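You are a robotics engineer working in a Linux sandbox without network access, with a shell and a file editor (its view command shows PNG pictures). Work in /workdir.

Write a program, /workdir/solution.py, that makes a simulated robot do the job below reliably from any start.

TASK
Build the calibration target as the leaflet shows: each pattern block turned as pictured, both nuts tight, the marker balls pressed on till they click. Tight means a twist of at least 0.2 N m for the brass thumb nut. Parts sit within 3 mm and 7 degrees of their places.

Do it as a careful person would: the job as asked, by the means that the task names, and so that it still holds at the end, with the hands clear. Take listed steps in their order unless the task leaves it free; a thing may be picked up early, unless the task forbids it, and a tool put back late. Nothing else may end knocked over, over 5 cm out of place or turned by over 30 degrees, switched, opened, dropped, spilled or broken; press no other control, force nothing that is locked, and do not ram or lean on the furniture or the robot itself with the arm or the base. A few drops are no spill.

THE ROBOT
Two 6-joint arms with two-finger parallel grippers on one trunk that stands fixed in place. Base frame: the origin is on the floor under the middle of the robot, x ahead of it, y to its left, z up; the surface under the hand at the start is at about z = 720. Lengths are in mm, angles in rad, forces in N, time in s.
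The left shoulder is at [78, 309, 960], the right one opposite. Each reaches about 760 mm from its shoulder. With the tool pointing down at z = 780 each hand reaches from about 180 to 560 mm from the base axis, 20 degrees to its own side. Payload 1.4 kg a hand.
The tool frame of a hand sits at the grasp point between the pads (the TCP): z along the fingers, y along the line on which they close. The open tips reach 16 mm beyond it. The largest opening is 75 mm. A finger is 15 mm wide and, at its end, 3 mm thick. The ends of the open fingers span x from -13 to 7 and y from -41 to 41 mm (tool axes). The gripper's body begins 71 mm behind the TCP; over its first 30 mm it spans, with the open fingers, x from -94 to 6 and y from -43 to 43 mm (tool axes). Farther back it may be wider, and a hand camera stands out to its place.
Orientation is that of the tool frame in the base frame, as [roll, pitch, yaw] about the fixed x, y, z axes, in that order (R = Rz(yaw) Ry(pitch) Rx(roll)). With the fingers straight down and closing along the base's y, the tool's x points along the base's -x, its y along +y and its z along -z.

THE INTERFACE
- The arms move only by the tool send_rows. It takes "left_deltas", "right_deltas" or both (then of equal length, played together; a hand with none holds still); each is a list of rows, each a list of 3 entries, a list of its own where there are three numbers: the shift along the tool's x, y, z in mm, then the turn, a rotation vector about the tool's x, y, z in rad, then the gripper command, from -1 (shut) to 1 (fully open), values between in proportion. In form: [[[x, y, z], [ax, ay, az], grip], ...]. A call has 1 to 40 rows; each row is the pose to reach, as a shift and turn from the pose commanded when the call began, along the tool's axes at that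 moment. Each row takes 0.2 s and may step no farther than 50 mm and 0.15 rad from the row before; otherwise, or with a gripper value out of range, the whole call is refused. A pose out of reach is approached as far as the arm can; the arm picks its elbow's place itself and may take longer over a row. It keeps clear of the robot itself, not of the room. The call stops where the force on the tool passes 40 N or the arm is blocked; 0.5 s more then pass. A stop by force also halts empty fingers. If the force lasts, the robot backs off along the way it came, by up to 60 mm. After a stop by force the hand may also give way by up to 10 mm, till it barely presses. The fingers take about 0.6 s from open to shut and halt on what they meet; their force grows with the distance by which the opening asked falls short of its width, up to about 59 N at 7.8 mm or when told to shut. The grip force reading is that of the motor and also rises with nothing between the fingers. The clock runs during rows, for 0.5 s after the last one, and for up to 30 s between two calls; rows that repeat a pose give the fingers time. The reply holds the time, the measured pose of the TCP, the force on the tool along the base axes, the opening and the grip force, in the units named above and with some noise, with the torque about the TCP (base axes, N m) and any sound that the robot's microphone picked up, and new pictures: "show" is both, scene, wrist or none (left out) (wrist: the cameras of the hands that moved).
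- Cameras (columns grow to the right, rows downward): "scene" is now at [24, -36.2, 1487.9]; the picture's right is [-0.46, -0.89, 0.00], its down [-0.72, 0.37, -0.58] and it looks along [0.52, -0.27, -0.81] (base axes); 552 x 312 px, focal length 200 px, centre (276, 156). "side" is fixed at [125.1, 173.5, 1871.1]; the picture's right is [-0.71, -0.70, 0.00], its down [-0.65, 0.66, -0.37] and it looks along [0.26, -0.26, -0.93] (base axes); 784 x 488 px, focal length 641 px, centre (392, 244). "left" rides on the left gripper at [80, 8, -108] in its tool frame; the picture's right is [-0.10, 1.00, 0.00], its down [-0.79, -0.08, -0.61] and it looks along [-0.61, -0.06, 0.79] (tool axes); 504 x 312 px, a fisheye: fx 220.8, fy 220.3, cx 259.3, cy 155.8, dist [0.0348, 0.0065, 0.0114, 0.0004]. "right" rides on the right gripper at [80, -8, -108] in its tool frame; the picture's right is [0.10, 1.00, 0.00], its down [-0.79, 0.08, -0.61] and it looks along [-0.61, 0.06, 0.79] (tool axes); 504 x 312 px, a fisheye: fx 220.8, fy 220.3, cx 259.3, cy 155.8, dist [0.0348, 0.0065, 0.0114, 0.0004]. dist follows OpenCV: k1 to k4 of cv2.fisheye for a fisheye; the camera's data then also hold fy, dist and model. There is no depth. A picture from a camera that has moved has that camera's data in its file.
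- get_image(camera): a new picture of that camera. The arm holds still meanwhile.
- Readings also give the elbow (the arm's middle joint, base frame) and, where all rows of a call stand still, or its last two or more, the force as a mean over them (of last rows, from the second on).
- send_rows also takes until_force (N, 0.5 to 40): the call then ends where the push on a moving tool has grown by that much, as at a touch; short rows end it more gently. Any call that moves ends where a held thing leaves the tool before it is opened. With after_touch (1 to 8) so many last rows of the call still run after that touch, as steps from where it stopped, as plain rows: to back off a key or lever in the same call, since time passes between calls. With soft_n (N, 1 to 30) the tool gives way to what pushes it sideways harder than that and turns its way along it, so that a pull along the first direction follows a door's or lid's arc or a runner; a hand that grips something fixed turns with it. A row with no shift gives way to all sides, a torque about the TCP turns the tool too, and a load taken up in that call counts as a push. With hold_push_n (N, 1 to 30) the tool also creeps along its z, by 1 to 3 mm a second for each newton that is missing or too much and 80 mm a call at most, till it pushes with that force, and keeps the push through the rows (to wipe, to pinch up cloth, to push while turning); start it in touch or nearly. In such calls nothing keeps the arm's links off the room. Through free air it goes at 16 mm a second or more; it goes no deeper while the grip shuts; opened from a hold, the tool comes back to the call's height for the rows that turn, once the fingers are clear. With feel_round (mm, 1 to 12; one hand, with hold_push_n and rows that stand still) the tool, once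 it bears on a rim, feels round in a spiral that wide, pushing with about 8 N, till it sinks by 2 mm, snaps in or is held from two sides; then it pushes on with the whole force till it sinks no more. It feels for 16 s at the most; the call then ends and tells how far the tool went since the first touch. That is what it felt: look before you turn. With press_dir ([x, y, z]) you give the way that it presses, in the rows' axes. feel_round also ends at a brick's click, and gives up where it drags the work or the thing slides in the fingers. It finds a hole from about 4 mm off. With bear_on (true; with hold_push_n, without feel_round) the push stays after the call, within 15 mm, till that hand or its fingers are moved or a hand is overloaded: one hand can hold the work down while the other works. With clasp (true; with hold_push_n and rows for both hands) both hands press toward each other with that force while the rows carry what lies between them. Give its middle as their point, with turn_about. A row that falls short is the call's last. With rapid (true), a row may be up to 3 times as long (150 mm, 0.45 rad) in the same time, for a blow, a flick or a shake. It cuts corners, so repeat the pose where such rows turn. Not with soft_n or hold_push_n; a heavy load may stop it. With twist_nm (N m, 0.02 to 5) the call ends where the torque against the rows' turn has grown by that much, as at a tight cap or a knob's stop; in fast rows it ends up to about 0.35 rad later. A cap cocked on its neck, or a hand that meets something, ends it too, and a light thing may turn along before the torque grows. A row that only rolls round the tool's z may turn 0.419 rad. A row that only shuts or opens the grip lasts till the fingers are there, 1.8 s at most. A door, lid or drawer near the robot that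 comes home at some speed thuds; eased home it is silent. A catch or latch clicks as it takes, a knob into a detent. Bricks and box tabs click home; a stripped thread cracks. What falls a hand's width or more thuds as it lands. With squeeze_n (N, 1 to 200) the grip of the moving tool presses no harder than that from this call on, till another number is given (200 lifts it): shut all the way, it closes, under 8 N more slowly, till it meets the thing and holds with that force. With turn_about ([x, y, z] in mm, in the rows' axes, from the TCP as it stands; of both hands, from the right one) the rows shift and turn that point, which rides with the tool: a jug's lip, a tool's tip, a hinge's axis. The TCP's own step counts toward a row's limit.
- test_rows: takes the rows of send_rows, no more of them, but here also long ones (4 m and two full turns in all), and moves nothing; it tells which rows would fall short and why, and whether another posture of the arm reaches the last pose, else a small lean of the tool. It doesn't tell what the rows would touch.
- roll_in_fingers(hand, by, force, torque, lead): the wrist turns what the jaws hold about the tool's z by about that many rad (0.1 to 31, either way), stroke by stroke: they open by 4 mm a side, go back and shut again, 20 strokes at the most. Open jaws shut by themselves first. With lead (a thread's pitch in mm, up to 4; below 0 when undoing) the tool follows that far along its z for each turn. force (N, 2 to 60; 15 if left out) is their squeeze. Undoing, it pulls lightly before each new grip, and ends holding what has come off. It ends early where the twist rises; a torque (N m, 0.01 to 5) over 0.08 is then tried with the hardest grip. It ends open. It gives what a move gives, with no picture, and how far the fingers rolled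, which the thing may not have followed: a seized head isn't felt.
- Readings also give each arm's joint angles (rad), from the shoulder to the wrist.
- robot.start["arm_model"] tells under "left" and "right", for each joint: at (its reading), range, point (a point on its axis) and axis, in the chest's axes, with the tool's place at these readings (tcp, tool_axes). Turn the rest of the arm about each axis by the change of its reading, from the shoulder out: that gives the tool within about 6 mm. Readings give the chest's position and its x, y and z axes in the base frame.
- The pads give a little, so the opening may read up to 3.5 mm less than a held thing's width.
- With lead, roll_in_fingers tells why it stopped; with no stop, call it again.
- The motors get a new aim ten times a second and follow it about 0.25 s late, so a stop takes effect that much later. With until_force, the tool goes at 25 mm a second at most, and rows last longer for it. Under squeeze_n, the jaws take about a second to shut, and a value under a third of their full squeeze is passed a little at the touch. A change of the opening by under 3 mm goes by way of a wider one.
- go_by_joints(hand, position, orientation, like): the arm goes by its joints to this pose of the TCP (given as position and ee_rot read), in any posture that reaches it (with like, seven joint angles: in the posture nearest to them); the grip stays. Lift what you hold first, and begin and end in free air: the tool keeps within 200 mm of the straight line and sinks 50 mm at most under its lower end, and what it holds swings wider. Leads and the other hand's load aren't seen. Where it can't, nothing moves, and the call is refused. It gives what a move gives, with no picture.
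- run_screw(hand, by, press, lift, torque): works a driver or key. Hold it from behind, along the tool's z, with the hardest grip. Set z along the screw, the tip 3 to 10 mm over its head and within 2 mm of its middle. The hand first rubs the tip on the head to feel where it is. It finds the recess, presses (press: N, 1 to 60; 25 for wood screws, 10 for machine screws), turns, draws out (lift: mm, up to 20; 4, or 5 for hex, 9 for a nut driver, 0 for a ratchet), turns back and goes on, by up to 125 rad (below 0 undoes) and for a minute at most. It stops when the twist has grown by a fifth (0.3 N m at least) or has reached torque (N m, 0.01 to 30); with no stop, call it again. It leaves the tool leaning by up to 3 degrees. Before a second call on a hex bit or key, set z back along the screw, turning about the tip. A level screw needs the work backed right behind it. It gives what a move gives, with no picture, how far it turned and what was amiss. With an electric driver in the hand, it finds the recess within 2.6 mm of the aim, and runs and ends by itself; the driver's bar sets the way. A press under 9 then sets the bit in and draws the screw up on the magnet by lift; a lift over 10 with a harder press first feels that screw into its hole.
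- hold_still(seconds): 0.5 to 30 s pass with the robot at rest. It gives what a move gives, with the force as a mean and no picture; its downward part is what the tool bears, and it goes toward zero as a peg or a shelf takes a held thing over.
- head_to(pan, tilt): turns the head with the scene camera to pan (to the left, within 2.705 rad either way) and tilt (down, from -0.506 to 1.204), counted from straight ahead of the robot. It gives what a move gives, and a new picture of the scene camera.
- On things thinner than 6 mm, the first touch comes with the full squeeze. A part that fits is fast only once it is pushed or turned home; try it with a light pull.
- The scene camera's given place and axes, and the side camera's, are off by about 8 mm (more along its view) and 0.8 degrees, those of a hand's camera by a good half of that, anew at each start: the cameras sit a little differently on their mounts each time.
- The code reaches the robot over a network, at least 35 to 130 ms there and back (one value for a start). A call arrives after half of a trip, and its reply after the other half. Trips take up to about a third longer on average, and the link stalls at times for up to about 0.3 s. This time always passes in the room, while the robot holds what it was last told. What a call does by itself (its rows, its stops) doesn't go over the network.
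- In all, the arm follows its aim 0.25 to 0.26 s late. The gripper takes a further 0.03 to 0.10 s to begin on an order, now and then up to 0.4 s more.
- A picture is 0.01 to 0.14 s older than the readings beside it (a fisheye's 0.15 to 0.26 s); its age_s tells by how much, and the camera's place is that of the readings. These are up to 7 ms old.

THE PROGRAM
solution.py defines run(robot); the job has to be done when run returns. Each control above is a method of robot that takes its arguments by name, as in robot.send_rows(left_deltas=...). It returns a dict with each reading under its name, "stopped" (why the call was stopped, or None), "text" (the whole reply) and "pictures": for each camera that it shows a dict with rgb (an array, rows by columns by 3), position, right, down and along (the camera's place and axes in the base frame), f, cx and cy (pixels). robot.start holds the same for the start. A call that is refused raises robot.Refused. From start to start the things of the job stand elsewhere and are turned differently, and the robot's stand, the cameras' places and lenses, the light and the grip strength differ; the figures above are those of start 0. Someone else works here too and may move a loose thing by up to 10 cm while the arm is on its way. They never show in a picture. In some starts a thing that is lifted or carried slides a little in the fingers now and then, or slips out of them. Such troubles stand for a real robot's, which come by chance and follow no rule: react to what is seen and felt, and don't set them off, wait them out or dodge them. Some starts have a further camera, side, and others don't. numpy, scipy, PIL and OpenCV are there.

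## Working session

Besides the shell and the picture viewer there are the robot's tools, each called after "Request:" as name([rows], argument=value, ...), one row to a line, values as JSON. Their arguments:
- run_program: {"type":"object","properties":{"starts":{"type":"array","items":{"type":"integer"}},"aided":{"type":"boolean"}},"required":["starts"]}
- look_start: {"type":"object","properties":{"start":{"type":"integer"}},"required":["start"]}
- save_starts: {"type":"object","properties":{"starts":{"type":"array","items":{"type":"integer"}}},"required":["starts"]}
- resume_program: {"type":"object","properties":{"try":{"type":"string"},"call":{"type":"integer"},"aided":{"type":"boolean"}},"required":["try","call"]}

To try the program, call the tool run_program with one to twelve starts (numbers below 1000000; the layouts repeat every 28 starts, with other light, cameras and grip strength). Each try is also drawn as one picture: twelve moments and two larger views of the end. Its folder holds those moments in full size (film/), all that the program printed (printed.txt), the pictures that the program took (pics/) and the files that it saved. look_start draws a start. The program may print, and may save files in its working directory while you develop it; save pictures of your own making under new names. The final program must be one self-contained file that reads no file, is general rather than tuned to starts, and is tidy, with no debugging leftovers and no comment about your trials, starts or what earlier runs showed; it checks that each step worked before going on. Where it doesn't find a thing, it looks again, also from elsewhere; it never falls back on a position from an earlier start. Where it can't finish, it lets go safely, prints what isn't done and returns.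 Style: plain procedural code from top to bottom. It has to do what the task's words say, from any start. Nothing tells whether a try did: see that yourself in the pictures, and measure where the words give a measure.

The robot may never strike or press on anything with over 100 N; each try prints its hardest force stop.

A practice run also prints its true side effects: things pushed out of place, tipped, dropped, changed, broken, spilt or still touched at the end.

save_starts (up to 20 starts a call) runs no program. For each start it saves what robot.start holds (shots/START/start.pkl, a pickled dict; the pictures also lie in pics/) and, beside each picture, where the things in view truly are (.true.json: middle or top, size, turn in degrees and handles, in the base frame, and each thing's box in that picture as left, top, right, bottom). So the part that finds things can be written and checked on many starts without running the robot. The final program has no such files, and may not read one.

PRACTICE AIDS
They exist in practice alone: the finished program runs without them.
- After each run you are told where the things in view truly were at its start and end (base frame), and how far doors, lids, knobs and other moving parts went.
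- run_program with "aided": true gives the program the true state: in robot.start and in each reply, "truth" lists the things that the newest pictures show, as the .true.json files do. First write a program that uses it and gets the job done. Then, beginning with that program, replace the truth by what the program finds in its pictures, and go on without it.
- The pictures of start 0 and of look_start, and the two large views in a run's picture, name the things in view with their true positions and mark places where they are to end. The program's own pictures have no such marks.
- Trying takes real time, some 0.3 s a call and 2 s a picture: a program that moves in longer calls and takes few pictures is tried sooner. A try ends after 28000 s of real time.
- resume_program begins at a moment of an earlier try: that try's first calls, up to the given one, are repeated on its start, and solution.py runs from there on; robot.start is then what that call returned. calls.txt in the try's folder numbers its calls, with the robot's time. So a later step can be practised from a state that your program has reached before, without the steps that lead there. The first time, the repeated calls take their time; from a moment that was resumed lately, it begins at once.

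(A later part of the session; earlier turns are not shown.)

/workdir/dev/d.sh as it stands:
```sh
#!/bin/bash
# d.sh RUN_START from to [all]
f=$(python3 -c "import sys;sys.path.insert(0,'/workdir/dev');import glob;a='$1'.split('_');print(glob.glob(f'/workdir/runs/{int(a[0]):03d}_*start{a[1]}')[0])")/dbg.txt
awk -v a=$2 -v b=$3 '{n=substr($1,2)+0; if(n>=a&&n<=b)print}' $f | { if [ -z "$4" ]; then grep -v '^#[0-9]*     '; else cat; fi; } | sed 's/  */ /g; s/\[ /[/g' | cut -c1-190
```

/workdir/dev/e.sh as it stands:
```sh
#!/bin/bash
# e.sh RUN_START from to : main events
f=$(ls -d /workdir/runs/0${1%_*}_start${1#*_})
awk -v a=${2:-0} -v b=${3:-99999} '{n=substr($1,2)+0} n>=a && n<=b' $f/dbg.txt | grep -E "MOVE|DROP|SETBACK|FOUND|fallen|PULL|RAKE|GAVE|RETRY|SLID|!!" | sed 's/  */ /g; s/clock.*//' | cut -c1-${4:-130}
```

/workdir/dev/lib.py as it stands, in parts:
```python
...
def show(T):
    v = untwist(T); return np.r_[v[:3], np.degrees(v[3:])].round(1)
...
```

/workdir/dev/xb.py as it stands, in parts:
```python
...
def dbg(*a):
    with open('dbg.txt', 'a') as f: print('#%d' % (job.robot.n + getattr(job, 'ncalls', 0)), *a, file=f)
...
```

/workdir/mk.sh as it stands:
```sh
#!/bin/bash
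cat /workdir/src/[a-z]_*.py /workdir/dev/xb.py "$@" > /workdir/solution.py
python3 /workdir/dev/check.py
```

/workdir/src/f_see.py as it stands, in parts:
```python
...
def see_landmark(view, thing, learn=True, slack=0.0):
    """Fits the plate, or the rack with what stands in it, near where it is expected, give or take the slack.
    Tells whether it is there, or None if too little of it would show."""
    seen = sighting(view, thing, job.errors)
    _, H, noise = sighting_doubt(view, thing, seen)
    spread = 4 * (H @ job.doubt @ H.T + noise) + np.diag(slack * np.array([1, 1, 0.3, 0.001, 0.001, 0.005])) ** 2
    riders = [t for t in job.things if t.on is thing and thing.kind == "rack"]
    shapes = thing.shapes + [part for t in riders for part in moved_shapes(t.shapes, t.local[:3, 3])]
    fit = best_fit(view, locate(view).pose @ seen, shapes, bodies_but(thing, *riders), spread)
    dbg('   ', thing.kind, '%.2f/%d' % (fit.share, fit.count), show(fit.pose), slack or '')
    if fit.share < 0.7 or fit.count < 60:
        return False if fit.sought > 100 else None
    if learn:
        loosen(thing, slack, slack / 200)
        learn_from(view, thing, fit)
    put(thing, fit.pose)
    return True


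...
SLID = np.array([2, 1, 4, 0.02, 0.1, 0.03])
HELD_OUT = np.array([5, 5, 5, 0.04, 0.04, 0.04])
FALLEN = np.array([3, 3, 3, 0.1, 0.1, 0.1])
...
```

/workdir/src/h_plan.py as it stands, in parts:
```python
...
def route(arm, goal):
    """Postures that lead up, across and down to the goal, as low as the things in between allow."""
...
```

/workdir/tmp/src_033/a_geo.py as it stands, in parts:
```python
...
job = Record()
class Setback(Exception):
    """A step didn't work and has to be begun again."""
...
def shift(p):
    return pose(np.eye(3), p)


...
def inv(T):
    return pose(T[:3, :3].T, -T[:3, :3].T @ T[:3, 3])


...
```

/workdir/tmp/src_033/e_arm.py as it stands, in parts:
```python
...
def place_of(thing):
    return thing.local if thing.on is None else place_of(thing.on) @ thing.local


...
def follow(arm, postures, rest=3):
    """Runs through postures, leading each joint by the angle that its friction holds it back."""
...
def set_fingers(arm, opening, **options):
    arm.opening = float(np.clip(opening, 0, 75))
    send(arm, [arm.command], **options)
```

View /workdir/runs/034_start210/film.png

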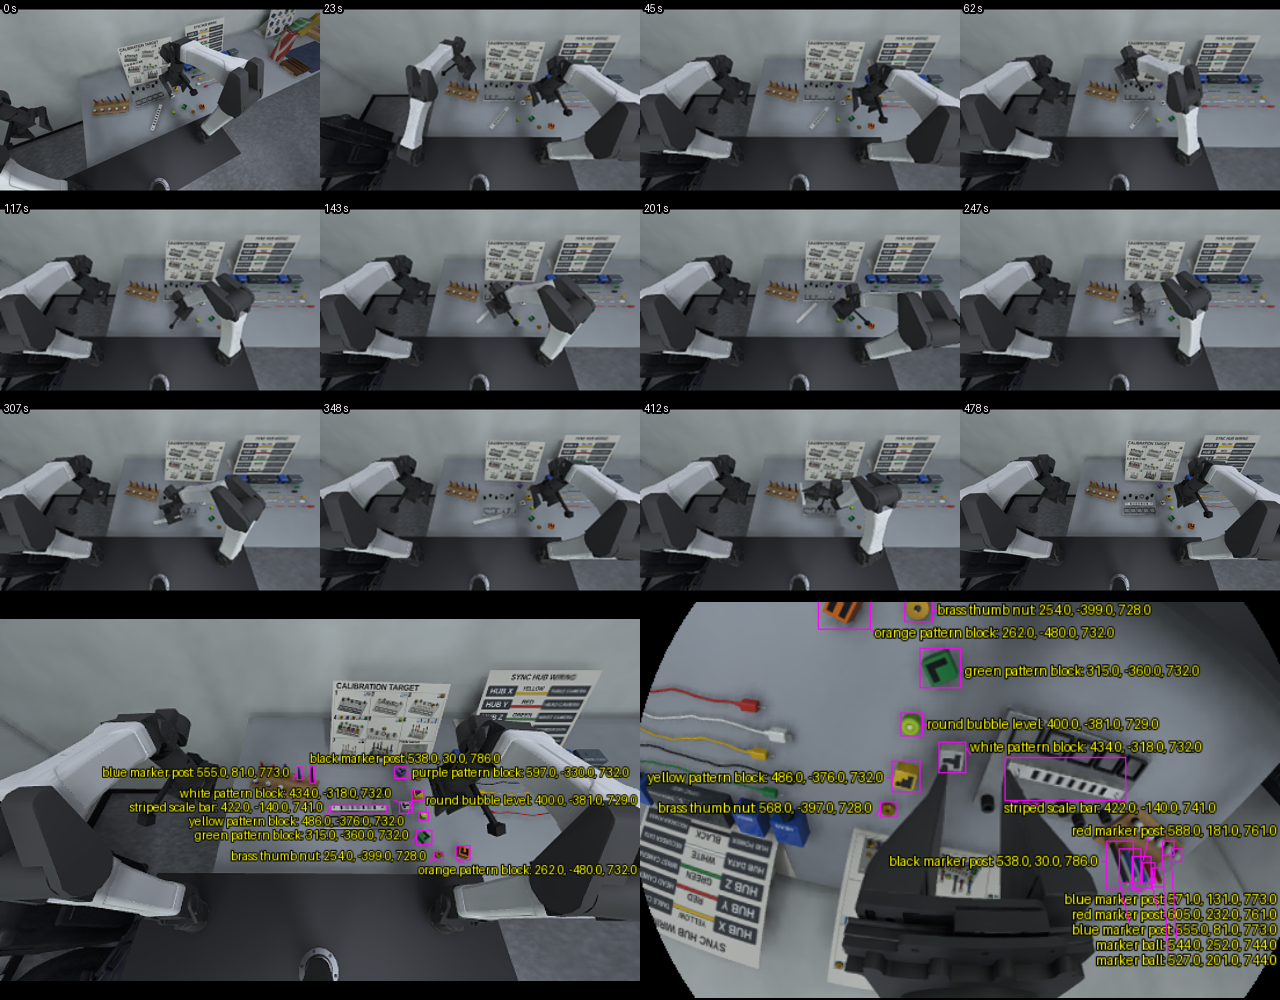

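```bash
cd /workdir && dev/d.sh 34_210 115 115 | cut -c1-190; dev/d.sh 34_210 116 152 a | grep -v "plate \|rack " | cut -c1-150 | head -40
```

```text
#115 fallen bar 8303/175 [313.7 -52.5 731.1]
#115 FOUND bar [313.2 -52.7 738.1 -25.1 173.6 2.7] off 178.0
#115 HANDOVER left 0.6235803250966103 [420. 0. 920. 83.6 -50.4 56.2] [-0.5 0.4 2.6 -1.3 -0.7 1.8] [0.3 0.6 2.3 -1.1 0.9 -1.8]
#118 bar 0.98/198 [1.3 -6.3 -3.5 0.1 0.1 0.2]
#118 bar 0.84/179 [-0.1 0.4 -0.1 -0. -0. -0. ]
#118 bar 0.90/160 [-0.3 1.1 -0.1 -0. -0. 0. ]
#118 bar 0.98/196 [0.3 -0.8 -1.2 -0.1 0. -0. ]
#120 bar 0.97/204 [0.1 -0.3 -0.9 -0.2 -0. -0. ]
#120 bar 0.84/205 [-0.1 0.4 -0.1 -0. -0. 0. ]
#120 bar 0.93/170 [-0.2 0.8 -0.1 -0. -0. 0. ]
#122 bar 0.77/114 [1. 0.5 0.1 0. -0. 0.3]
#122 grip miss [4.6 1. -1.3]
#124 bar 0.77/119 [0.9 0.4 0.1 0. -0. 0.2]
#124 grip miss [1.9 0.1 -1.4]
#126 bar 0.85/90 [1.2 -0. 1.1 0.1 -0.2 0.3]
#126 gripped 21.4 [-0.6 0. 0.4 -0.3 -0.5 -0.2]
#132 bar 0.50/122 [9. 2.4 -2.1 -1.6 -1.1 0.6]
#134 bar 0.79/211 [-8.4 1.2 6. -1.1 -1. 0.3]
#136 bar 0.80/282 [-9.2 0.7 6.3 -2.3 -1.3 1. ]
#140 bar 0.84/309 [-0.6 -0. -0.3 0.2 -0.1 0.6]
#145 bar 0.96/406 [0.3 0.1 -0.1 0.2 -0. 0.1]
#150 bar 0.99/381 [0.4 0.6 -0.1 0.1 0. 0.1]
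#150 MOVE bar white right 0.19 tilt 16 [309.5 -102. 179.8] -> [428.8 -131.2 733.5] clock 430.4 cpu 14
#152 bar 0.99/422 [0.3 0.8 0.4 0.1 0. 0.1]
#152 bar 0.90/356 [-0. 0. -0.1 0. 0. -0. ]
#152 bar 0.74/351 [-0. 0.1 -0. 0. 0. -0. ]
#152 bar 0.99/422 [0. -0. 0.4 0.1 0. 0. ]
```

```bash
cd /workdir && sed -i 's/HELD_OUT = np.array(\[5, 5, 5,/HELD_OUT = np.array([8, 8, 8,/' src/f_see.py && dev/d.sh 33_204 866 877 a | cut -c1-120; cat dev/xg.py; export OMP_NUM_THREADS=1; python3 dev/st.py 33 | tail -30
```

```text
#867 rack 0.97/447 [372. 263.9 722.8 0.5 0. 22.3] 
#867 plate 0.97/99 [433.2 -29.3 719.8 0.1 0. -0.6] 
#867 ball 0.98/59 [0.2 -0.2 -0. 0. -0. -0. ]
#869 rack 0.96/443 [374.4 262.4 722.9 0.5 0.1 22.1] 
#869 plate 0.99/87 [434.2 -31. 720. 0.1 -0. -0.8] 
#869 ball 0.99/69 [0.1 -0.1 0. 0. -0. -0. ]
#871 rack 0.95/426 [371.9 263.7 722.6 0.4 0.1 22.3] 
#871 plate 0.86/196 [431.8 -29.4 720.8 0.2 -0.1 -0.4] 
#871 ball 0.89/65 [0.1 -0.1 -0. 0. 0. -0. ]
#871 grip miss [0.4 1. -1.3]
#873 rack 0.92/410 [372.2 263.7 722.7 0.3 0. 22.2] 
#873 plate 0.88/213 [431.8 -29.3 721. 0.2 -0.1 -0.5] 
#873 ball 0.81/44 [0.4 0.7 -0. 0.4 -0. 0.1]
#873 gripped 19.7 [-0.6 0.7 0.5 -0.3 0.1 0.2]
#876 plate 0.70/137 [436.2 -33.8 719.7 -0.2 -0.1 -0.7] 
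#876 plate 0.69/135 [436.3 -33.8 719.6 -0.1 -0.2 -0.7] 12
#876 ball 0.77/34 [0.1 -0.3 0.2 0.8 -0.1 -0. ]
#876 ball 0.77/35 [0.1 -0.2 -0. 0.8 -2.3 -0. ]
#876 ball 0.79/35 [-0.1 -0.2 -0.2 0.8 1.4 0.2]
#876 ball 0.79/34 [0.3 -0.2 0.1 0.6 -5.2 -0.2]
#876 ball 0.77/35 [-0.4 -0.2 -0.2 0.8 6.6 0.4]
#876 ball 0.78/33 [0.6 -0.2 0.2 0.3 -7.6 -0.2]
#876 SETBACK the plate doesn't show where it was

# dev: go on with the next step after a failed one
class GiveUp(Exception): pass
_persist, _find_again = persist, find_again
def find_again(seat):
    try: _find_again(seat)
    except Setback as why:
        if 'to be found' in str(why): raise GiveUp(why)
        raise
def persist(step, *a):
    if step is tighten and not a[0].filled: return
    if step is seat_part and a[0].kind == 'ball' and not any(s.kind == 'post' and s.filled and norm((s.local - a[0].local)[:2, 3]) < 1 for s in job.seats): return
    try: _persist(step, *a)
    except (Setback, GiveUp) as why:
        dbg('!! GAVE UP', why); print('GAVE UP', why)
        for arm in job.arms.values():
            if arm.load: put_aside(arm)
bar first [1.  0.2 0.6] [1.3 1.4 1. ] looks [(1, 14), (2, 8)] 
   insert 3x3 4x1 5x2 6x3 7x1 17x1
block first [0.7 0.8 0.4] [1.5 1.2 1.2] looks [(1, 60), (2, 17), (3, 2)] 
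   insert 3x10 4x21 5x16 6x4 7x1 8x1 10x2
pull first [ 0.4  1.5 -0.6] [1.4 0.9 1. ] looks [(1, 13), (2, 5)] 
   insert
nut first [1.1 1.3 0.3] [1.3 1.2 1.7] looks [(1, 20), (2, 4), (4, 1)] 
   insert 3x4 4x7 5x4 6x3 7x1 8x1 11x2
level first [0.9 0.8 1. ] [1.2 1.3 1.5] looks [(1, 11), (2, 4), (3, 1)] 
   insert 2x1 3x2 4x3 6x1 9x1 16x1 17x1 28x1 40x1 41x1
post first [0.6 0.4 0.1] [1.  1.1 1. ] looks [(1, 49), (2, 8), (4, 1)] 
   insert 3x3 4x19 5x13 6x18 7x2 9x3
ball first [0.9 0.8 0.7] [1.2 1.1 1. ] looks [(1, 42), (2, 15)] 
   insert 3x5 4x35 5x10 6x4 7x1
200#105:nut11 201#516:level17 201#619:post6S 202#550:level41 203#82:bar17 204#547:level40S 205#603:level28 207#68:level0S 209#288:nut11 209#558:level16
bar in seat [ 0.3  1.  -0.5] [0.4 0.7 0.2] [0.8 1.2 0.9]
nut in seat [-0.1 -0.4  5.8] [0.5 0.3 0.4] [1.2 1.2 6.5]
block in seat [-0.2  0.2 -0.7] [0.5 0.4 0.6] [0.9 1.6 1.9]
level in seat [-0.1  0.5  1. ] [0.6 0.5 0.6] [1.1 0.9 2.2]
post in seat [-0.1  0.1 -0.9] [0.4 0.4 0.4] [2.2 2.7 1.9]
ball in seat [ 0.5 -0.3 -0.3] [0.6 0.9 0.4] [2.2 2.4 1.5]
```

```bash
cd /workdir && sed -i 's/if fit.share < 0.7 or fit.count < 60:/if fit.share < 0.63 or fit.count < 60:/' src/f_see.py && cat > dev/x18.py <<'EOF'

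# dev: let parts fall somewhere on their way, to practise the recovery
PATIENCE = 5
_deliver = deliver
def deliver(arm):
    thing = arm.load; rng = np.random.default_rng(int(job.reply['clock'] * 10))
    first, thing.dropped = not getattr(thing, 'dropped', False), True
    if first and thing.goal is not None and rng.random() < {'bar': .7, 'level': .5}.get(thing.kind, .3):
        way = route(arm, shift(Z * 45) @ place_of(thing.goal) @ thing.spin @ inv(thing.local)); k = int(rng.uniform(.15, 1) * len(way)) + 1
        follow(arm, way[:k], 0); arm.opening = arm.gap + 7; follow(arm, way[k - 1:k + 3], 1); set_fingers(arm, 0)
        dbg('!! DROP', thing.kind, thing.colour, show(place_of(thing)))
        raise Setback('dropped')
    return _deliver(arm)
EOF
./mk.sh dev/xg.py dev/x18.py
```

```text
unused ['finger_shapes', 'os', 'sys']
attributes never set {'default_rng', 'keep', 'choice', 'uniform'}
```

Request:
run_program(starts=[212,213,214,215,216,217,218,220])

```text
start 212: the program ran to its end; ended at 3952 s after 1501 calls; force stops 0; side effects: cal nut1 is still touched; picture: runs/035_start212/film.png
truly, at the start (base frame, mm): green pattern block middle [282.0, -343.0, 732.0], turned 135.0 degrees; white pattern block middle [525.0, -190.0, 732.0], turned -70.0 degrees; orange pattern block middle [370.0, -27.0, 732.0], turned 94.0 degrees; purple pattern block middle [389.0, -203.0, 732.0], turned -165.0 degrees; yellow pattern block middle [466.0, -177.0, 732.0], turned -82.0 degrees; striped scale bar middle [264.0, 89.0, 727.0], turned -127.0 degrees; round bubble level middle [397.0, -281.0, 729.0], turned -137.0 degrees; blue marker post middle [541.0, 284.0, 773.0], turned -7.0 degrees; red marker post middle [554.0, 389.0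, 761.0], turned -7.0 degrees; black marker post middle [529.0, 178.0, 786.0], turned -7.0 degrees; red marker post middle [547.0, 336.0, 761.0], turned -7.0 degrees; blue marker post middle [535.0, 231.0, 773.0], turned -7.0 degrees; brass thumb nut middle [613.0, -274.0, 728.0], turned 98.0 degrees; brass thumb nut middle [458.0, -312.0, 728.0], turned -6.0 degrees; marker ball middle [490.0, 396.0, 744.0], turned -7.0 degrees; marker ball middle [484.0, 344.0, 744.0], turned -7.0 degrees
truly, at the end (base frame, mm): green pattern block middle [282.0, -343.0, 732.0], turned 135.0 degrees; white pattern block middle [525.0, -190.0, 732.0], turned -70.0 degrees; orange pattern block middle [267.0, -20.0, 732.0], turned 180.0 degrees; purple pattern block middle [389.0, -203.0, 732.0], turned -165.0 degrees; yellow pattern block middle [466.0, -177.0, 732.0], turned -82.0 degrees; striped scale bar middle [439.0, -6.0, 741.0], turned -93.0 degrees; round bubble level middle [397.0, -281.0, 729.0], turned -137.0 degrees; blue marker post middle [541.0, 284.0, 773.0], turned -7.0 degrees; red marker post middle [554.0, 389.0, 761.0], turned -7.0 degrees; black marker post middle [529.0, 178.0, 786.0], turned -7.0 degrees; red marker post middle [547.0, 336.0, 761.0], turned -7.0 degrees; blue marker post middle [535.0, 231.0, 773.0], turned -7.0 degrees; brass thumb nut middle [613.0, -274.0, 728.0], turned 98.0 degrees; brass thumb nut middle [443.0, 83.0, 756.0], turned 1.0 degrees; marker ball middle [490.0, 396.0, 744.0], turned -7.0 degrees; marker ball middle [484.0, 344.0, 744.0], turned -7.0 degrees
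setback: dropped
setback: dropped
gave up

start 213: the program ran to its end; ended at 3865 s after 1501 calls; force stops 0; side effects: cal post3 is still touched; picture: runs/035_start213/film.png
truly, at the start (base frame, mm): green pattern block middle [461.0, -144.0, 732.0], turned -45.0 degrees; white pattern block middle [369.0, -79.0, 732.0], turned 139.0 degrees; orange pattern block middle [477.0, -325.0, 732.0], turned -148.0 degrees; purple pattern block middle [321.0, -194.0, 732.0], turned -31.0 degrees; yellow pattern block middle [675.0, -379.0, 732.0], turned -153.0 degrees; striped scale bar middle [614.0, 243.0, 727.0], turned 66.0 degrees; round bubble level middle [554.0, -350.0, 729.0], turned -5.0 degrees; blue marker post middle [476.0, 245.0, 773.0], turned 19.0 degrees; red marker post middle [441.0, 344.0, 761.0], turned 19.0 degrees; black marker post middle [512.0, 145.0, 786.0], turned 19.0 degrees; red marker post middle [459.0, 295.0, 761.0], turned 19.0 degrees; blue marker post middle [494.0, 195.0, 773.0], turned 19.0 degrees; brass thumb nut middle [461.0, -258.0, 728.0], turned -9.0 degrees; brass thumb nut middle [641.0, -228.0, 728.0], turned -164.0 degrees; marker ball middle [381.0, 323.0, 744.0], turned 19.0 degrees; marker ball middle [398.0, 273.0, 744.0], turned 19.0 degrees
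truly, at the end (base frame, mm): green pattern block middle [372.0, 37.0, 746.0], turned -91.0 degrees; white pattern block middle [372.0, -9.0, 746.0], turned -90.0 degrees; orange pattern block middle [371.0, -55.0, 746.0], turned -91.0 degrees; purple pattern block middle [370.0, -101.0, 746.0], turned -91.0 degrees; yellow pattern block middle [369.0, -147.0, 746.0], turned -91.0 degrees; striped scale bar middle [421.0, -56.0, 741.0], turned 89.0 degrees; round bubble level middle [318.0, -375.0, 729.0], turned 108.0 degrees; blue marker post middle [476.0, 244.0, 773.0], turned 19.0 degrees; red marker post middle [470.0, -122.0, 765.0], turned -31.0 degrees; black marker post middle [475.0, -40.0, 790.0], turned -2.0 degrees; red marker post middle [473.0, 49.0, 789.0], turned -87.0 degrees; blue marker post middle [493.0, -163.0, 777.0], turned -25.0 degrees; brass thumb nut middle [422.0, 32.0, 755.0], turned 4.0 degrees; brass thumb nut middle [420.0, -144.0, 755.0], turned -165.0 degrees; marker ball middle [381.0, 323.0, 744.0], turned 19.0 degrees; marker ball middle [398.0, 273.0, 744.0], turned 19.0 degrees
setback: dropped
setback: the white bar has moved
setback: dropped
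setback: dropped
GAVE UP too many setbacks
setback: dropped
setback: the post doesn't sit right
setback: dropped
gave up

start 214: the program ran to its end; ended at 3955 s after 1501 calls; force stops 0; side effects: cal post0 is still touched; picture: runs/035_start214/film.png
truly, at the start (base frame, mm): green pattern block middle [366.0, -202.0, 732.0], turned -107.0 degrees; white pattern block middle [375.0, -477.0, 732.0], turned 72.0 degrees; orange pattern block middle [603.0, -327.0, 732.0], turned -80.0 degrees; purple pattern block middle [424.0, -395.0, 732.0], turned 126.0 degrees; yellow pattern block middle [632.0, -414.0, 732.0], turned 23.0 degrees; striped scale bar middle [463.0, -69.0, 727.0], turned -91.0 degrees; round bubble level middle [724.0, -335.0, 729.0], turned 1.0 degrees; blue marker post middle [510.0, 194.0, 773.0], turned -28.0 degrees; red marker post middle [560.0, 288.0, 761.0], turned -28.0 degrees; black marker post middle [460.0, 101.0, 786.0], turned -28.0 degrees; red marker post middle [535.0, 241.0, 761.0], turned -28.0 degrees; blue marker post middle [485.0, 148.0, 773.0], turned -28.0 degrees; brass thumb nut middle [448.0, -233.0, 728.0], turned -42.0 degrees; brass thumb nut middle [545.0, -353.0, 728.0], turned -48.0 degrees; marker ball middle [504.0, 318.0, 744.0], turned -28.0 degrees; marker ball middle [479.0, 271.0, 744.0], turned -28.0 degrees
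truly, at the end (base frame, mm): green pattern block middle [383.0, -42.0, 746.0], turned -91.0 degrees; white pattern block middle [382.0, -88.0, 746.0], turned -91.0 degrees; orange pattern block middle [382.0, -133.0, 746.0], turned -91.0 degrees; purple pattern block middle [381.0, -180.0, 746.0], turned -91.0 degrees; yellow pattern block middle [381.0, -226.0, 746.0], turned -91.0 degrees; striped scale bar middle [432.0, -134.0, 741.0], turned -90.0 degrees; round bubble level middle [401.0, -426.0, 733.0], turned -60.0 degrees; blue marker post middle [486.0, -32.0, 778.0], turned -63.0 degrees; red marker post middle [481.0, -201.0, 765.0], turned -91.0 degrees; black marker post middle [486.0, -119.0, 790.0], turned -61.0 degrees; red marker post middle [507.0, -75.0, 765.0], turned -60.0 degrees; blue marker post middle [504.0, -241.0, 777.0], turned -101.0 degrees; brass thumb nut middle [433.0, -47.0, 755.0], turned -58.0 degrees; brass thumb nut middle [431.0, -222.0, 755.0], turned -33.0 degrees; marker ball middle [505.0, 316.0, 744.0], turned -29.0 degrees; marker ball middle [479.0, 269.0, 744.0], turned -29.0 degrees
setback: the white bar has moved
setback: dropped
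setback: dropped
setback: dropped
setback: dropped
GAVE UP too many setbacks
setback: dropped
setback: the post has slipped out
setback: dropped
gave up

start 215: the program ran to its end; ended at 2082 s after 1008 calls; force stops 0; side effects: none; picture: runs/035_start215/film.png
truly, at the start (base frame, mm): green pattern block middle [490.0, -243.0, 732.0], turned -55.0 degrees; white pattern block middle [497.0, -478.0, 732.0], turned 116.0 degrees; orange pattern block middle [479.0, -344.0, 732.0], turned 108.0 degrees; purple pattern block middle [606.0, -355.0, 732.0], turned 73.0 degrees; yellow pattern block middle [404.0, -351.0, 732.0], turned 166.0 degrees; striped scale bar middle [416.0, 50.0, 727.0], turned -5.0 degrees; round bubble level middle [408.0, -92.0, 729.0], turned 33.0 degrees; blue marker post middle [504.0, 225.0, 773.0], turned -19.0 degrees; red marker post middle [539.0, 325.0, 761.0], turned -19.0 degrees; black marker post middle [469.0, 125.0, 786.0], turned -19.0 degrees; red marker post middle [521.0, 275.0, 761.0], turned -19.0 degrees; blue marker post middle [487.0, 175.0, 773.0], turned -19.0 degrees; brass thumb nut middle [733.0, -443.0, 728.0], turned -118.0 degrees; brass thumb nut middle [716.0, -320.0, 728.0], turned -89.0 degrees; marker ball middle [478.0, 346.0, 744.0], turned -19.0 degrees; marker ball middle [461.0, 296.0, 744.0], turned -19.0 degrees
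truly, at the end (base frame, mm): green pattern block middle [400.0, 30.0, 746.0], turned -92.0 degrees; white pattern block middle [398.0, -16.0, 746.0], turned -91.0 degrees; orange pattern block middle [397.0, -62.0, 746.0], turned -91.0 degrees; purple pattern block middle [396.0, -108.0, 746.0], turned -92.0 degrees; yellow pattern block middle [395.0, -154.0, 746.0], turned -92.0 degrees; striped scale bar middle [447.0, -62.0, 741.0], turned 89.0 degrees; round bubble level middle [517.0, -93.0, 743.0], turned 30.0 degrees; blue marker post middle [502.0, 40.0, 777.0], turned -47.0 degrees; red marker post middle [523.0, -5.0, 765.0], turned -62.0 degrees; black marker post middle [502.0, -48.0, 790.0], turned -31.0 degrees; red marker post middle [496.0, -130.0, 765.0], turned -61.0 degrees; blue marker post middle [519.0, -171.0, 777.0], turned -61.0 degrees; brass thumb nut middle [446.0, -151.0, 755.0], turned -107.0 degrees; brass thumb nut middle [450.0, 25.0, 755.0], turned -77.0 degrees; marker ball middle [502.0, -48.0, 854.0], turned -61.0 degrees; marker ball middle [523.0, -5.0, 804.0], turned -46.0 degrees
setback: the white bar has moved
setback: dropped
setback: dropped
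GAVE UP the pearl ball isn't to be found

start 216: the program ran to its end; ended at 2676 s after 1126 calls; force stops 0; side effects: cal post1 on the floor; picture: runs/035_start216/film.png
truly, at the start (base frame, mm): green pattern block middle [484.0, -339.0, 732.0], turned -66.0 degrees; white pattern block middle [609.0, -259.0, 732.0], turned -104.0 degrees; orange pattern block middle [286.0, -229.0, 732.0], turned 169.0 degrees; purple pattern block middle [597.0, -413.0, 732.0], turned -88.0 degrees; yellow pattern block middle [279.0, -28.0, 732.0], turned 69.0 degrees; striped scale bar middle [402.0, -141.0, 727.0], turned -85.0 degrees; round bubble level middle [535.0, -243.0, 729.0], turned -97.0 degrees; blue marker post middle [438.0, 300.0, 773.0], turned 20.0 degrees; red marker post middle [402.0, 399.0, 761.0], turned 20.0 degrees; black marker post middle [474.0, 200.0, 786.0], turned 20.0 degrees; red marker post middle [420.0, 349.0, 761.0], turned 20.0 degrees; blue marker post middle [456.0, 250.0, 773.0], turned 20.0 degrees; brass thumb nut middle [368.0, -343.0, 728.0], turned -4.0 degrees; brass thumb nut middle [390.0, -292.0, 728.0], turned 88.0 degrees; marker ball middle [342.0, 378.0, 744.0], turned 20.0 degrees; marker ball middle [360.0, 328.0, 744.0], turned 20.0 degrees
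truly, at the end (base frame, mm): green pattern block middle [374.0, 72.0, 746.0], turned -91.0 degrees; white pattern block middle [372.0, 26.0, 746.0], turned -92.0 degrees; orange pattern block middle [371.0, -20.0, 746.0], turned -91.0 degrees; purple pattern block middle [370.0, -66.0, 746.0], turned -91.0 degrees; yellow pattern block middle [369.0, -112.0, 746.0], turned -92.0 degrees; striped scale bar middle [420.0, -20.0, 741.0], turned -91.0 degrees; round bubble level middle [491.0, -51.0, 743.0], turned -68.0 degrees; blue marker post middle [493.0, -129.0, 777.0], turned -32.0 degrees; red marker post middle [315.0, 655.0, 6.0], turned -133.0 degrees; black marker post middle [476.0, -6.0, 790.0], turned -10.0 degrees; red marker post middle [470.0, -88.0, 765.0], turned -32.0 degrees; blue marker post middle [475.0, 82.0, 777.0], turned -110.0 degrees; brass thumb nut middle [423.0, 67.0, 755.0], turned 27.0 degrees; brass thumb nut middle [419.0, -109.0, 755.0], turned 88.0 degrees; marker ball middle [430.0, 242.0, 740.0], turned 7.0 degrees; marker ball middle [476.0, -6.0, 854.0], turned -16.0 degrees
setback: dropped
setback: the block doesn't sit right
setback: dropped
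setback: dropped
setback: the black post has moved
setback: dropped
GAVE UP the red post isn't to be found
setback: dropped
setback: dropped
setback: the right arm was stopped
setback: dropped
setback: no way to grip the ball
setback: no way to grip the ball
setback: no way to grip the ball
setback: no way to grip the ball
GAVE UP too many setbacks

start 217: the program ran to its end; ended at 3917 s after 1501 calls; force stops 0; side effects: cal marker0 is still touched; picture: runs/035_start217/film.png
truly, at the start (base frame, mm): green pattern block middle [451.0, -160.0, 732.0], turned 84.0 degrees; white pattern block middle [392.0, -106.0, 732.0], turned 74.0 degrees; orange pattern block middle [421.0, -220.0, 732.0], turned -26.0 degrees; purple pattern block middle [445.0, -482.0, 732.0], turned 73.0 degrees; yellow pattern block middle [549.0, -352.0, 732.0], turned -61.0 degrees; striped scale bar middle [311.0, -337.0, 727.0], turned -156.0 degrees; round bubble level middle [585.0, -462.0, 729.0], turned -168.0 degrees; blue marker post middle [463.0, 152.0, 773.0], turned 10.0 degrees; red marker post middle [445.0, 256.0, 761.0], turned 10.0 degrees; black marker post middle [481.0, 47.0, 786.0], turned 10.0 degrees; red marker post middle [454.0, 204.0, 761.0], turned 10.0 degrees; blue marker post middle [472.0, 99.0, 773.0], turned 10.0 degrees; brass thumb nut middle [616.0, -352.0, 728.0], turned 75.0 degrees; brass thumb nut middle [379.0, -516.0, 728.0], turned -177.0 degrees; marker ball middle [382.0, 245.0, 744.0], turned 10.0 degrees; marker ball middle [391.0, 193.0, 744.0], turned 10.0 degrees
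truly, at the end (base frame, mm): green pattern block middle [389.0, -82.0, 746.0], turned -91.0 degrees; white pattern block middle [388.0, -128.0, 746.0], turned -91.0 degrees; orange pattern block middle [387.0, -175.0, 746.0], turned -92.0 degrees; purple pattern block middle [386.0, -220.0, 746.0], turned -92.0 degrees; yellow pattern block middle [386.0, -266.0, 746.0], turned -92.0 degrees; striped scale bar middle [437.0, -174.0, 741.0], turned -91.0 degrees; round bubble level middle [286.0, -457.0, 729.0], turned 84.0 degrees; blue marker post middle [491.0, -72.0, 777.0], turned -26.0 degrees; red marker post middle [512.0, -116.0, 765.0], turned -32.0 degrees; black marker post middle [492.0, -160.0, 790.0], turned -16.0 degrees; red marker post middle [486.0, -242.0, 765.0], turned -31.0 degrees; blue marker post middle [509.0, -282.0, 777.0], turned -1.0 degrees; brass thumb nut middle [709.0, -56.0, 732.0], turned -130.0 degrees; brass thumb nut middle [439.0, -87.0, 755.0], turned -144.0 degrees; marker ball middle [381.0, 245.0, 744.0], turned 10.0 degrees; marker ball middle [509.0, -282.0, 829.0], turned -46.0 degrees
setback: dropped
setback: the brass nut has moved
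setback: the right arm was stopped
setback: no way to grip the nut
setback: no way to grip the nut
setback: no way to grip the nut
GAVE UP too many setbacks
setback: dropped
setback: dropped
setback: dropped
GAVE UP too many setbacks
setback: dropped
setback: the post doesn't sit right
gave up

start 218: the program ran to its end; ended at 2642 s after 1101 calls; force stops 0; side effects: none; picture: runs/035_start218/film.png
truly, at the start (base frame, mm): green pattern block middle [521.0, -368.0, 732.0], turned -153.0 degrees; white pattern block middle [383.0, -224.0, 732.0], turned 68.0 degrees; orange pattern block middle [331.0, 77.0, 732.0], turned 36.0 degrees; purple pattern block middle [487.0, -273.0, 732.0], turned -83.0 degrees; yellow pattern block middle [633.0, -257.0, 732.0], turned -115.0 degrees; striped scale bar middle [420.0, -10.0, 727.0], turned -93.0 degrees; round bubble level middle [620.0, -173.0, 729.0], turned 139.0 degrees; blue marker post middle [486.0, 303.0, 773.0], turned 29.0 degrees; red marker post middle [433.0, 395.0, 761.0], turned 29.0 degrees; black marker post middle [538.0, 210.0, 786.0], turned 29.0 degrees; red marker post middle [459.0, 349.0, 761.0], turned 29.0 degrees; blue marker post middle [512.0, 257.0, 773.0], turned 29.0 degrees; brass thumb nut middle [400.0, -280.0, 728.0], turned 116.0 degrees; brass thumb nut middle [414.0, -361.0, 728.0], turned 142.0 degrees; marker ball middle [378.0, 364.0, 744.0], turned 29.0 degrees; marker ball middle [404.0, 317.0, 744.0], turned 29.0 degrees
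truly, at the end (base frame, mm): green pattern block middle [381.0, 80.0, 746.0], turned -91.0 degrees; white pattern block middle [381.0, 35.0, 746.0], turned -91.0 degrees; orange pattern block middle [379.0, -11.0, 746.0], turned -91.0 degrees; purple pattern block middle [414.0, -156.0, 736.0], turned -44.0 degrees; yellow pattern block middle [378.0, -104.0, 746.0], turned -91.0 degrees; striped scale bar middle [429.0, -14.0, 741.0], turned -91.0 degrees; round bubble level middle [499.0, -41.0, 743.0], turned 174.0 degrees; blue marker post middle [483.0, 90.0, 777.0], turned -1.0 degrees; red marker post middle [479.0, -80.0, 765.0], turned -31.0 degrees; black marker post middle [484.0, 3.0, 790.0], turned 14.0 degrees; red marker post middle [442.0, 282.0, 736.0], turned 17.0 degrees; blue marker post middle [502.0, -120.0, 777.0], turned -16.0 degrees; brass thumb nut middle [428.0, -101.0, 755.0], turned 112.0 degrees; brass thumb nut middle [431.0, 75.0, 755.0], turned 146.0 degrees; marker ball middle [377.0, 363.0, 744.0], turned 29.0 degrees; marker ball middle [479.0, -80.0, 804.0], turned 49.0 degrees
setback: the orange block has moved
setback: dropped
setback: dropped
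setback: dropped
setback: the right hand was stopped
setback: the right hand was stopped
setback: the right hand was stopped
setback: the purple block has moved
GAVE UP too many setbacks
setback: dropped
setback: the left hand was stopped
setback: dropped
setback: dropped
setback: no way to grip the post
setback: no way to grip the post
setback: no way to grip the post
setback: no way to grip the post
GAVE UP too many setbacks
setback: dropped
setback: no way to grip the ball

start 220: the program ran to its end; ended at 2298 s after 1025 calls; force stops 0; side effects: none; picture: runs/035_start220/film.png
truly, at the start (base frame, mm): green pattern block middle [549.0, -279.0, 732.0], turned -151.0 degrees; white pattern block middle [421.0, -117.0, 732.0], turned 115.0 degrees; orange pattern block middle [341.0, -249.0, 732.0], turned 24.0 degrees; purple pattern block middle [620.0, -233.0, 732.0], turned 139.0 degrees; yellow pattern block middle [530.0, -208.0, 732.0], turned -82.0 degrees; striped scale bar middle [381.0, 38.0, 727.0], turned 87.0 degrees; round bubble level middle [464.0, -57.0, 729.0], turned 44.0 degrees; blue marker post middle [459.0, 388.0, 773.0], turned 4.0 degrees; red marker post middle [452.0, 494.0, 761.0], turned 4.0 degrees; black marker post middle [466.0, 282.0, 786.0], turned 4.0 degrees; red marker post middle [455.0, 441.0, 761.0], turned 4.0 degrees; blue marker post middle [462.0, 335.0, 773.0], turned 4.0 degrees; brass thumb nut middle [613.0, -322.0, 728.0], turned -118.0 degrees; brass thumb nut middle [315.0, -145.0, 728.0], turned -70.0 degrees; marker ball middle [388.0, 490.0, 744.0], turned 4.0 degrees; marker ball middle [391.0, 437.0, 744.0], turned 4.0 degrees
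truly, at the end (base frame, mm): green pattern block middle [394.0, 127.0, 746.0], turned -90.0 degrees; white pattern block middle [395.0, 81.0, 746.0], turned -89.0 degrees; orange pattern block middle [395.0, 35.0, 746.0], turned -89.0 degrees; purple pattern block middle [396.0, -11.0, 746.0], turned -90.0 degrees; yellow pattern block middle [396.0, -57.0, 746.0], turned -89.0 degrees; striped scale bar middle [446.0, 36.0, 741.0], turned 91.0 degrees; round bubble level middle [515.0, 8.0, 743.0], turned 75.0 degrees; blue marker post middle [496.0, 140.0, 777.0], turned -29.0 degrees; red marker post middle [519.0, 97.0, 765.0], turned -60.0 degrees; black marker post middle [499.0, 53.0, 790.0], turned 33.0 degrees; red marker post middle [496.0, -30.0, 765.0], turned -80.0 degrees; blue marker post middle [521.0, -70.0, 777.0], turned -116.0 degrees; brass thumb nut middle [446.0, -52.0, 755.0], turned -116.0 degrees; brass thumb nut middle [444.0, 124.0, 755.0], turned -71.0 degrees; marker ball middle [519.0, 97.0, 804.0], turned -59.0 degrees; marker ball middle [521.0, -70.0, 829.0], turned -59.0 degrees
setback: dropped
setback: the white block has moved
setback: dropped
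setback: dropped
setback: dropped
setback: dropped
```

```bash
cd /workdir; cat > dev/rec.sh <<'EOF'
#!/bin/bash
# rec.sh RUN_START : events from each drop on while the same kind is handled
dev/e.sh $1 0 9999 200 | grep -v "fallen\|SLID\|heard\|SETBACK dropped" | awk '/DROP/{k=$4; c=$5; n=0; print; next} /MOVE/&&($3!=k||$4!=c){k=""} k&&n++<'${2:-12}'{print "   " $0}' | sed 's/ -0\. / 0 /g; s/ 0\. / 0 /g; s/\.[0-9]* / /g' | cut -c1-100
EOF
chmod +x dev/rec.sh; for s in 212 213 214 215; do echo == $s; dev/rec.sh 35_$s; done
```

```text
== 212
#79 !! DROP bar white [430 0 914 0 -0 177.9]
   #94 FOUND bar [393 19 743 0 0 169.8] off 48.0
   #94 MOVE bar white right 0 tilt 24 [393 19 169.8] -> [433 -5 734.5] 
#136 !! DROP nut brass [ 496 -138 768 -0 0 19.8]
   #151 FOUND nut [ 437 -255 713 -0 0 -138.6] off 339.3
   #151 MOVE nut brass right 1 tilt 16 [ 437 -255 -138.6] -> [310 -64 720 ] 
   #169 MOVE nut brass left 0 tilt 16 [ 307 -66 -119.7] -> [436 86 749.2] 
== 213
#64 !! DROP block white [258 -34 765 -0 0 -90 ]
   #72 FOUND block [264 -37 720 0 -0 -91.4] off 276.0
#134 !! DROP bar white [596 274 862 0 -0 150.3]
   #142 FOUND bar [603 272 720 0 0 -30 ] off 376.8
   #142 MOVE bar white left 1 tilt -8 [603 272 -30 ] -> [310 66 720 ] 
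   #160 MOVE bar white right 0 tilt 16 [309 66 -0.2] -> [427 -63 734.6] 
#606 !! DROP level lime [ 529 -189 769 -0 0 17.5]
   #621 FOUND level [ 517 -292 736 -157 86 0 ] off 236.2
   #621 MOVE level lime right 5 tilt -41 [ 517 -292 0.] -> [ 435 -350 732.8] 
   #645 FOUND level [ 428 -365 732 -68 -69 -68.7] off 288.9
   #645 MOVE level lime right 1 tilt 49 [ 428 -365 -68.7] -> [ 410 -383 720 ] 
   #669 FOUND level [ 410 -386 736 175 40 0 ] off 340.8
   #669 MOVE level lime right 4 tilt -41 [ 410 -386 0 ] -> [ 410 -375 732.8] 
   #692 FOUND level [ 407 -391 732 -69 -69 -69.3] off 319.9
   #692 MOVE level lime right 1 tilt 49 [ 407 -391 -69.3] -> [ 410 -383 720 ] 
   #718 FOUND level [ 408 -390 736 178 23 0 ] off 345.9
   #718 MOVE level lime right 4 tilt -41 [ 408 -390 0 ] -> [ 410 -375 732.8] 
   #741 FOUND level [ 405 -390 732 -69 -69 -69.1] off 319.0
   #741 MOVE level lime right 1 tilt 49 [ 405 -390 -69.1] -> [ 410 -383 720 ] 
#1305 !! DROP post blue [485 57 856 0 0 0.5]
   #1320 FOUND post [497 126 734 0 0 153.8] off 295.4
   #1320 MOVE post blue right 0 tilt 41 [497 126 153.8] -> [ 497 -169 732.5] 
   #1354 SETBACK the post doesn't sit right
   #1361 FOUND post [ 522 -163 720 0 0 133.2] off 31.0
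   #1361 MOVE post blue right 0 tilt 25 [ 522 -163 133.2] -> [ 495 -172 732.3] 
#1446 !! DROP post red [513 43 836 -0 0 -11.9]
   #1461 FOUND post [ 563 172 725 -104 -37 -104.3] off 235.2
   #1461 MOVE post red left 7 tilt 25 [ 563 172 -104.3] -> [285 169 725.7] 
   #1483 FOUND post [286 172 725 69 -69 69.2] off 283.7
   #1483 MOVE post red left 3 tilt -33 [286 172 69.2] -> [481 39 734.3] 
== 214
#73 !! DROP bar white [317 19 762 0 0 151.9]
   #89 FOUND bar [348 -4 720 0 0 -22.6] off 257.1
   #89 MOVE bar white right 0 tilt 16 [348 -4 -22.6] -> [310 25 720 ] 
#327 !! DROP nut brass [ 465 -238 786 -0 0 12.4]
   #342 FOUND nut [ 517 -295 720 0 -0 -144.5] off 115.9
   #342 MOVE nut brass right 0 tilt 16 [ 517 -295 -144.5] -> [ 436 -219 746.7] 
#524 !! DROP block orange [ 586 -279 760 -0 2 8.9]
   #538 FOUND block [ 626 -317 720 0 0 5.5] off 305.3
   #538 MOVE block orange right 0 tilt 25 [ 626 -317 5.5] -> [ 386 -129 732.3] 
#647 !! DROP level lime [ 506 -157 778 -0 0 14.8]
   #655 FOUND level [ 483 -145 753 167 -37 33.1] off 57.4
   #655 MOVE level lime right 5 tilt 41 [ 483 -145 33.1] -> [ 439 -392 732.8] 
   #677 FOUND level [ 437 -393 732 43 -82 43.6] off 270.4
   #677 MOVE level lime right 1 tilt 49 [ 437 -393 43.6] -> [ 435 -374 720 ] 
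   #700 FOUND level [ 434 -376 736 177 29 0 ] off 264.0
   #700 MOVE level lime right 5 tilt -41 [ 434 -376 0 ] -> [ 406 -456 732.8] 
   #725 FOUND level [ 411 -442 732 46 -81 46 ] off 323.7
   #725 MOVE level lime right 1 tilt 49 [ 411 -442 46 ] -> [ 410 -424 720 ] 
   #748 FOUND level [ 411 -431 736 -81 160 0 ] off 325.1
   #748 MOVE level lime right 4 tilt -41 [ 411 -431 0 ] -> [ 406 -431 732.8] 
   #772 FOUND level [ 415 -423 732 44 -81 44.3] off 304.8
   #772 MOVE level lime right 1 tilt 49 [ 415 -423 44.3] -> [ 410 -424 720 ] 
#1325 !! DROP post blue [490 -26 780 -0 -0 -45.4]
   #1331 SETBACK the post has slipped out
   #1340 FOUND post [489 -26 734 0 0 166.8] off 212.8
   #1340 MOVE post blue right 0 tilt 25 [489 -26 166.8] -> [ 510 -237 733 ] 
#1484 !! DROP post blue [492 -29 780 -0 0 -45.3]
== 215
#771 !! DROP post red [511 -19 783 -0 0 -63.5]
   #780 FOUND post [527 9 734 0 0 121.8] off 31.0
   #780 MOVE post red left 0 tilt 33 [527 9 121.8] -> [518 -19 733.6] 
#848 !! DROP ball pearl [436 158 857 -1 0 -22.2]
   #912 !! GAVE UP the pearl ball isn't to be found
   #912 MOVE ball pearl left 0 tilt 33 [461 284 -21.3] -> [513 -17 789.8] 
   #937 MOVE ball pearl right 0 tilt 25 [404 137 -20.8] -> [ 506 -180 813.1] 
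   #962 MOVE ball pearl left 0 tilt 24 [439 236 -21 ] -> [493 27 812 ] 
   #985 MOVE ball pearl left 0 tilt 33 [479 335 -20.7] -> [492 -58 838.6] 
```

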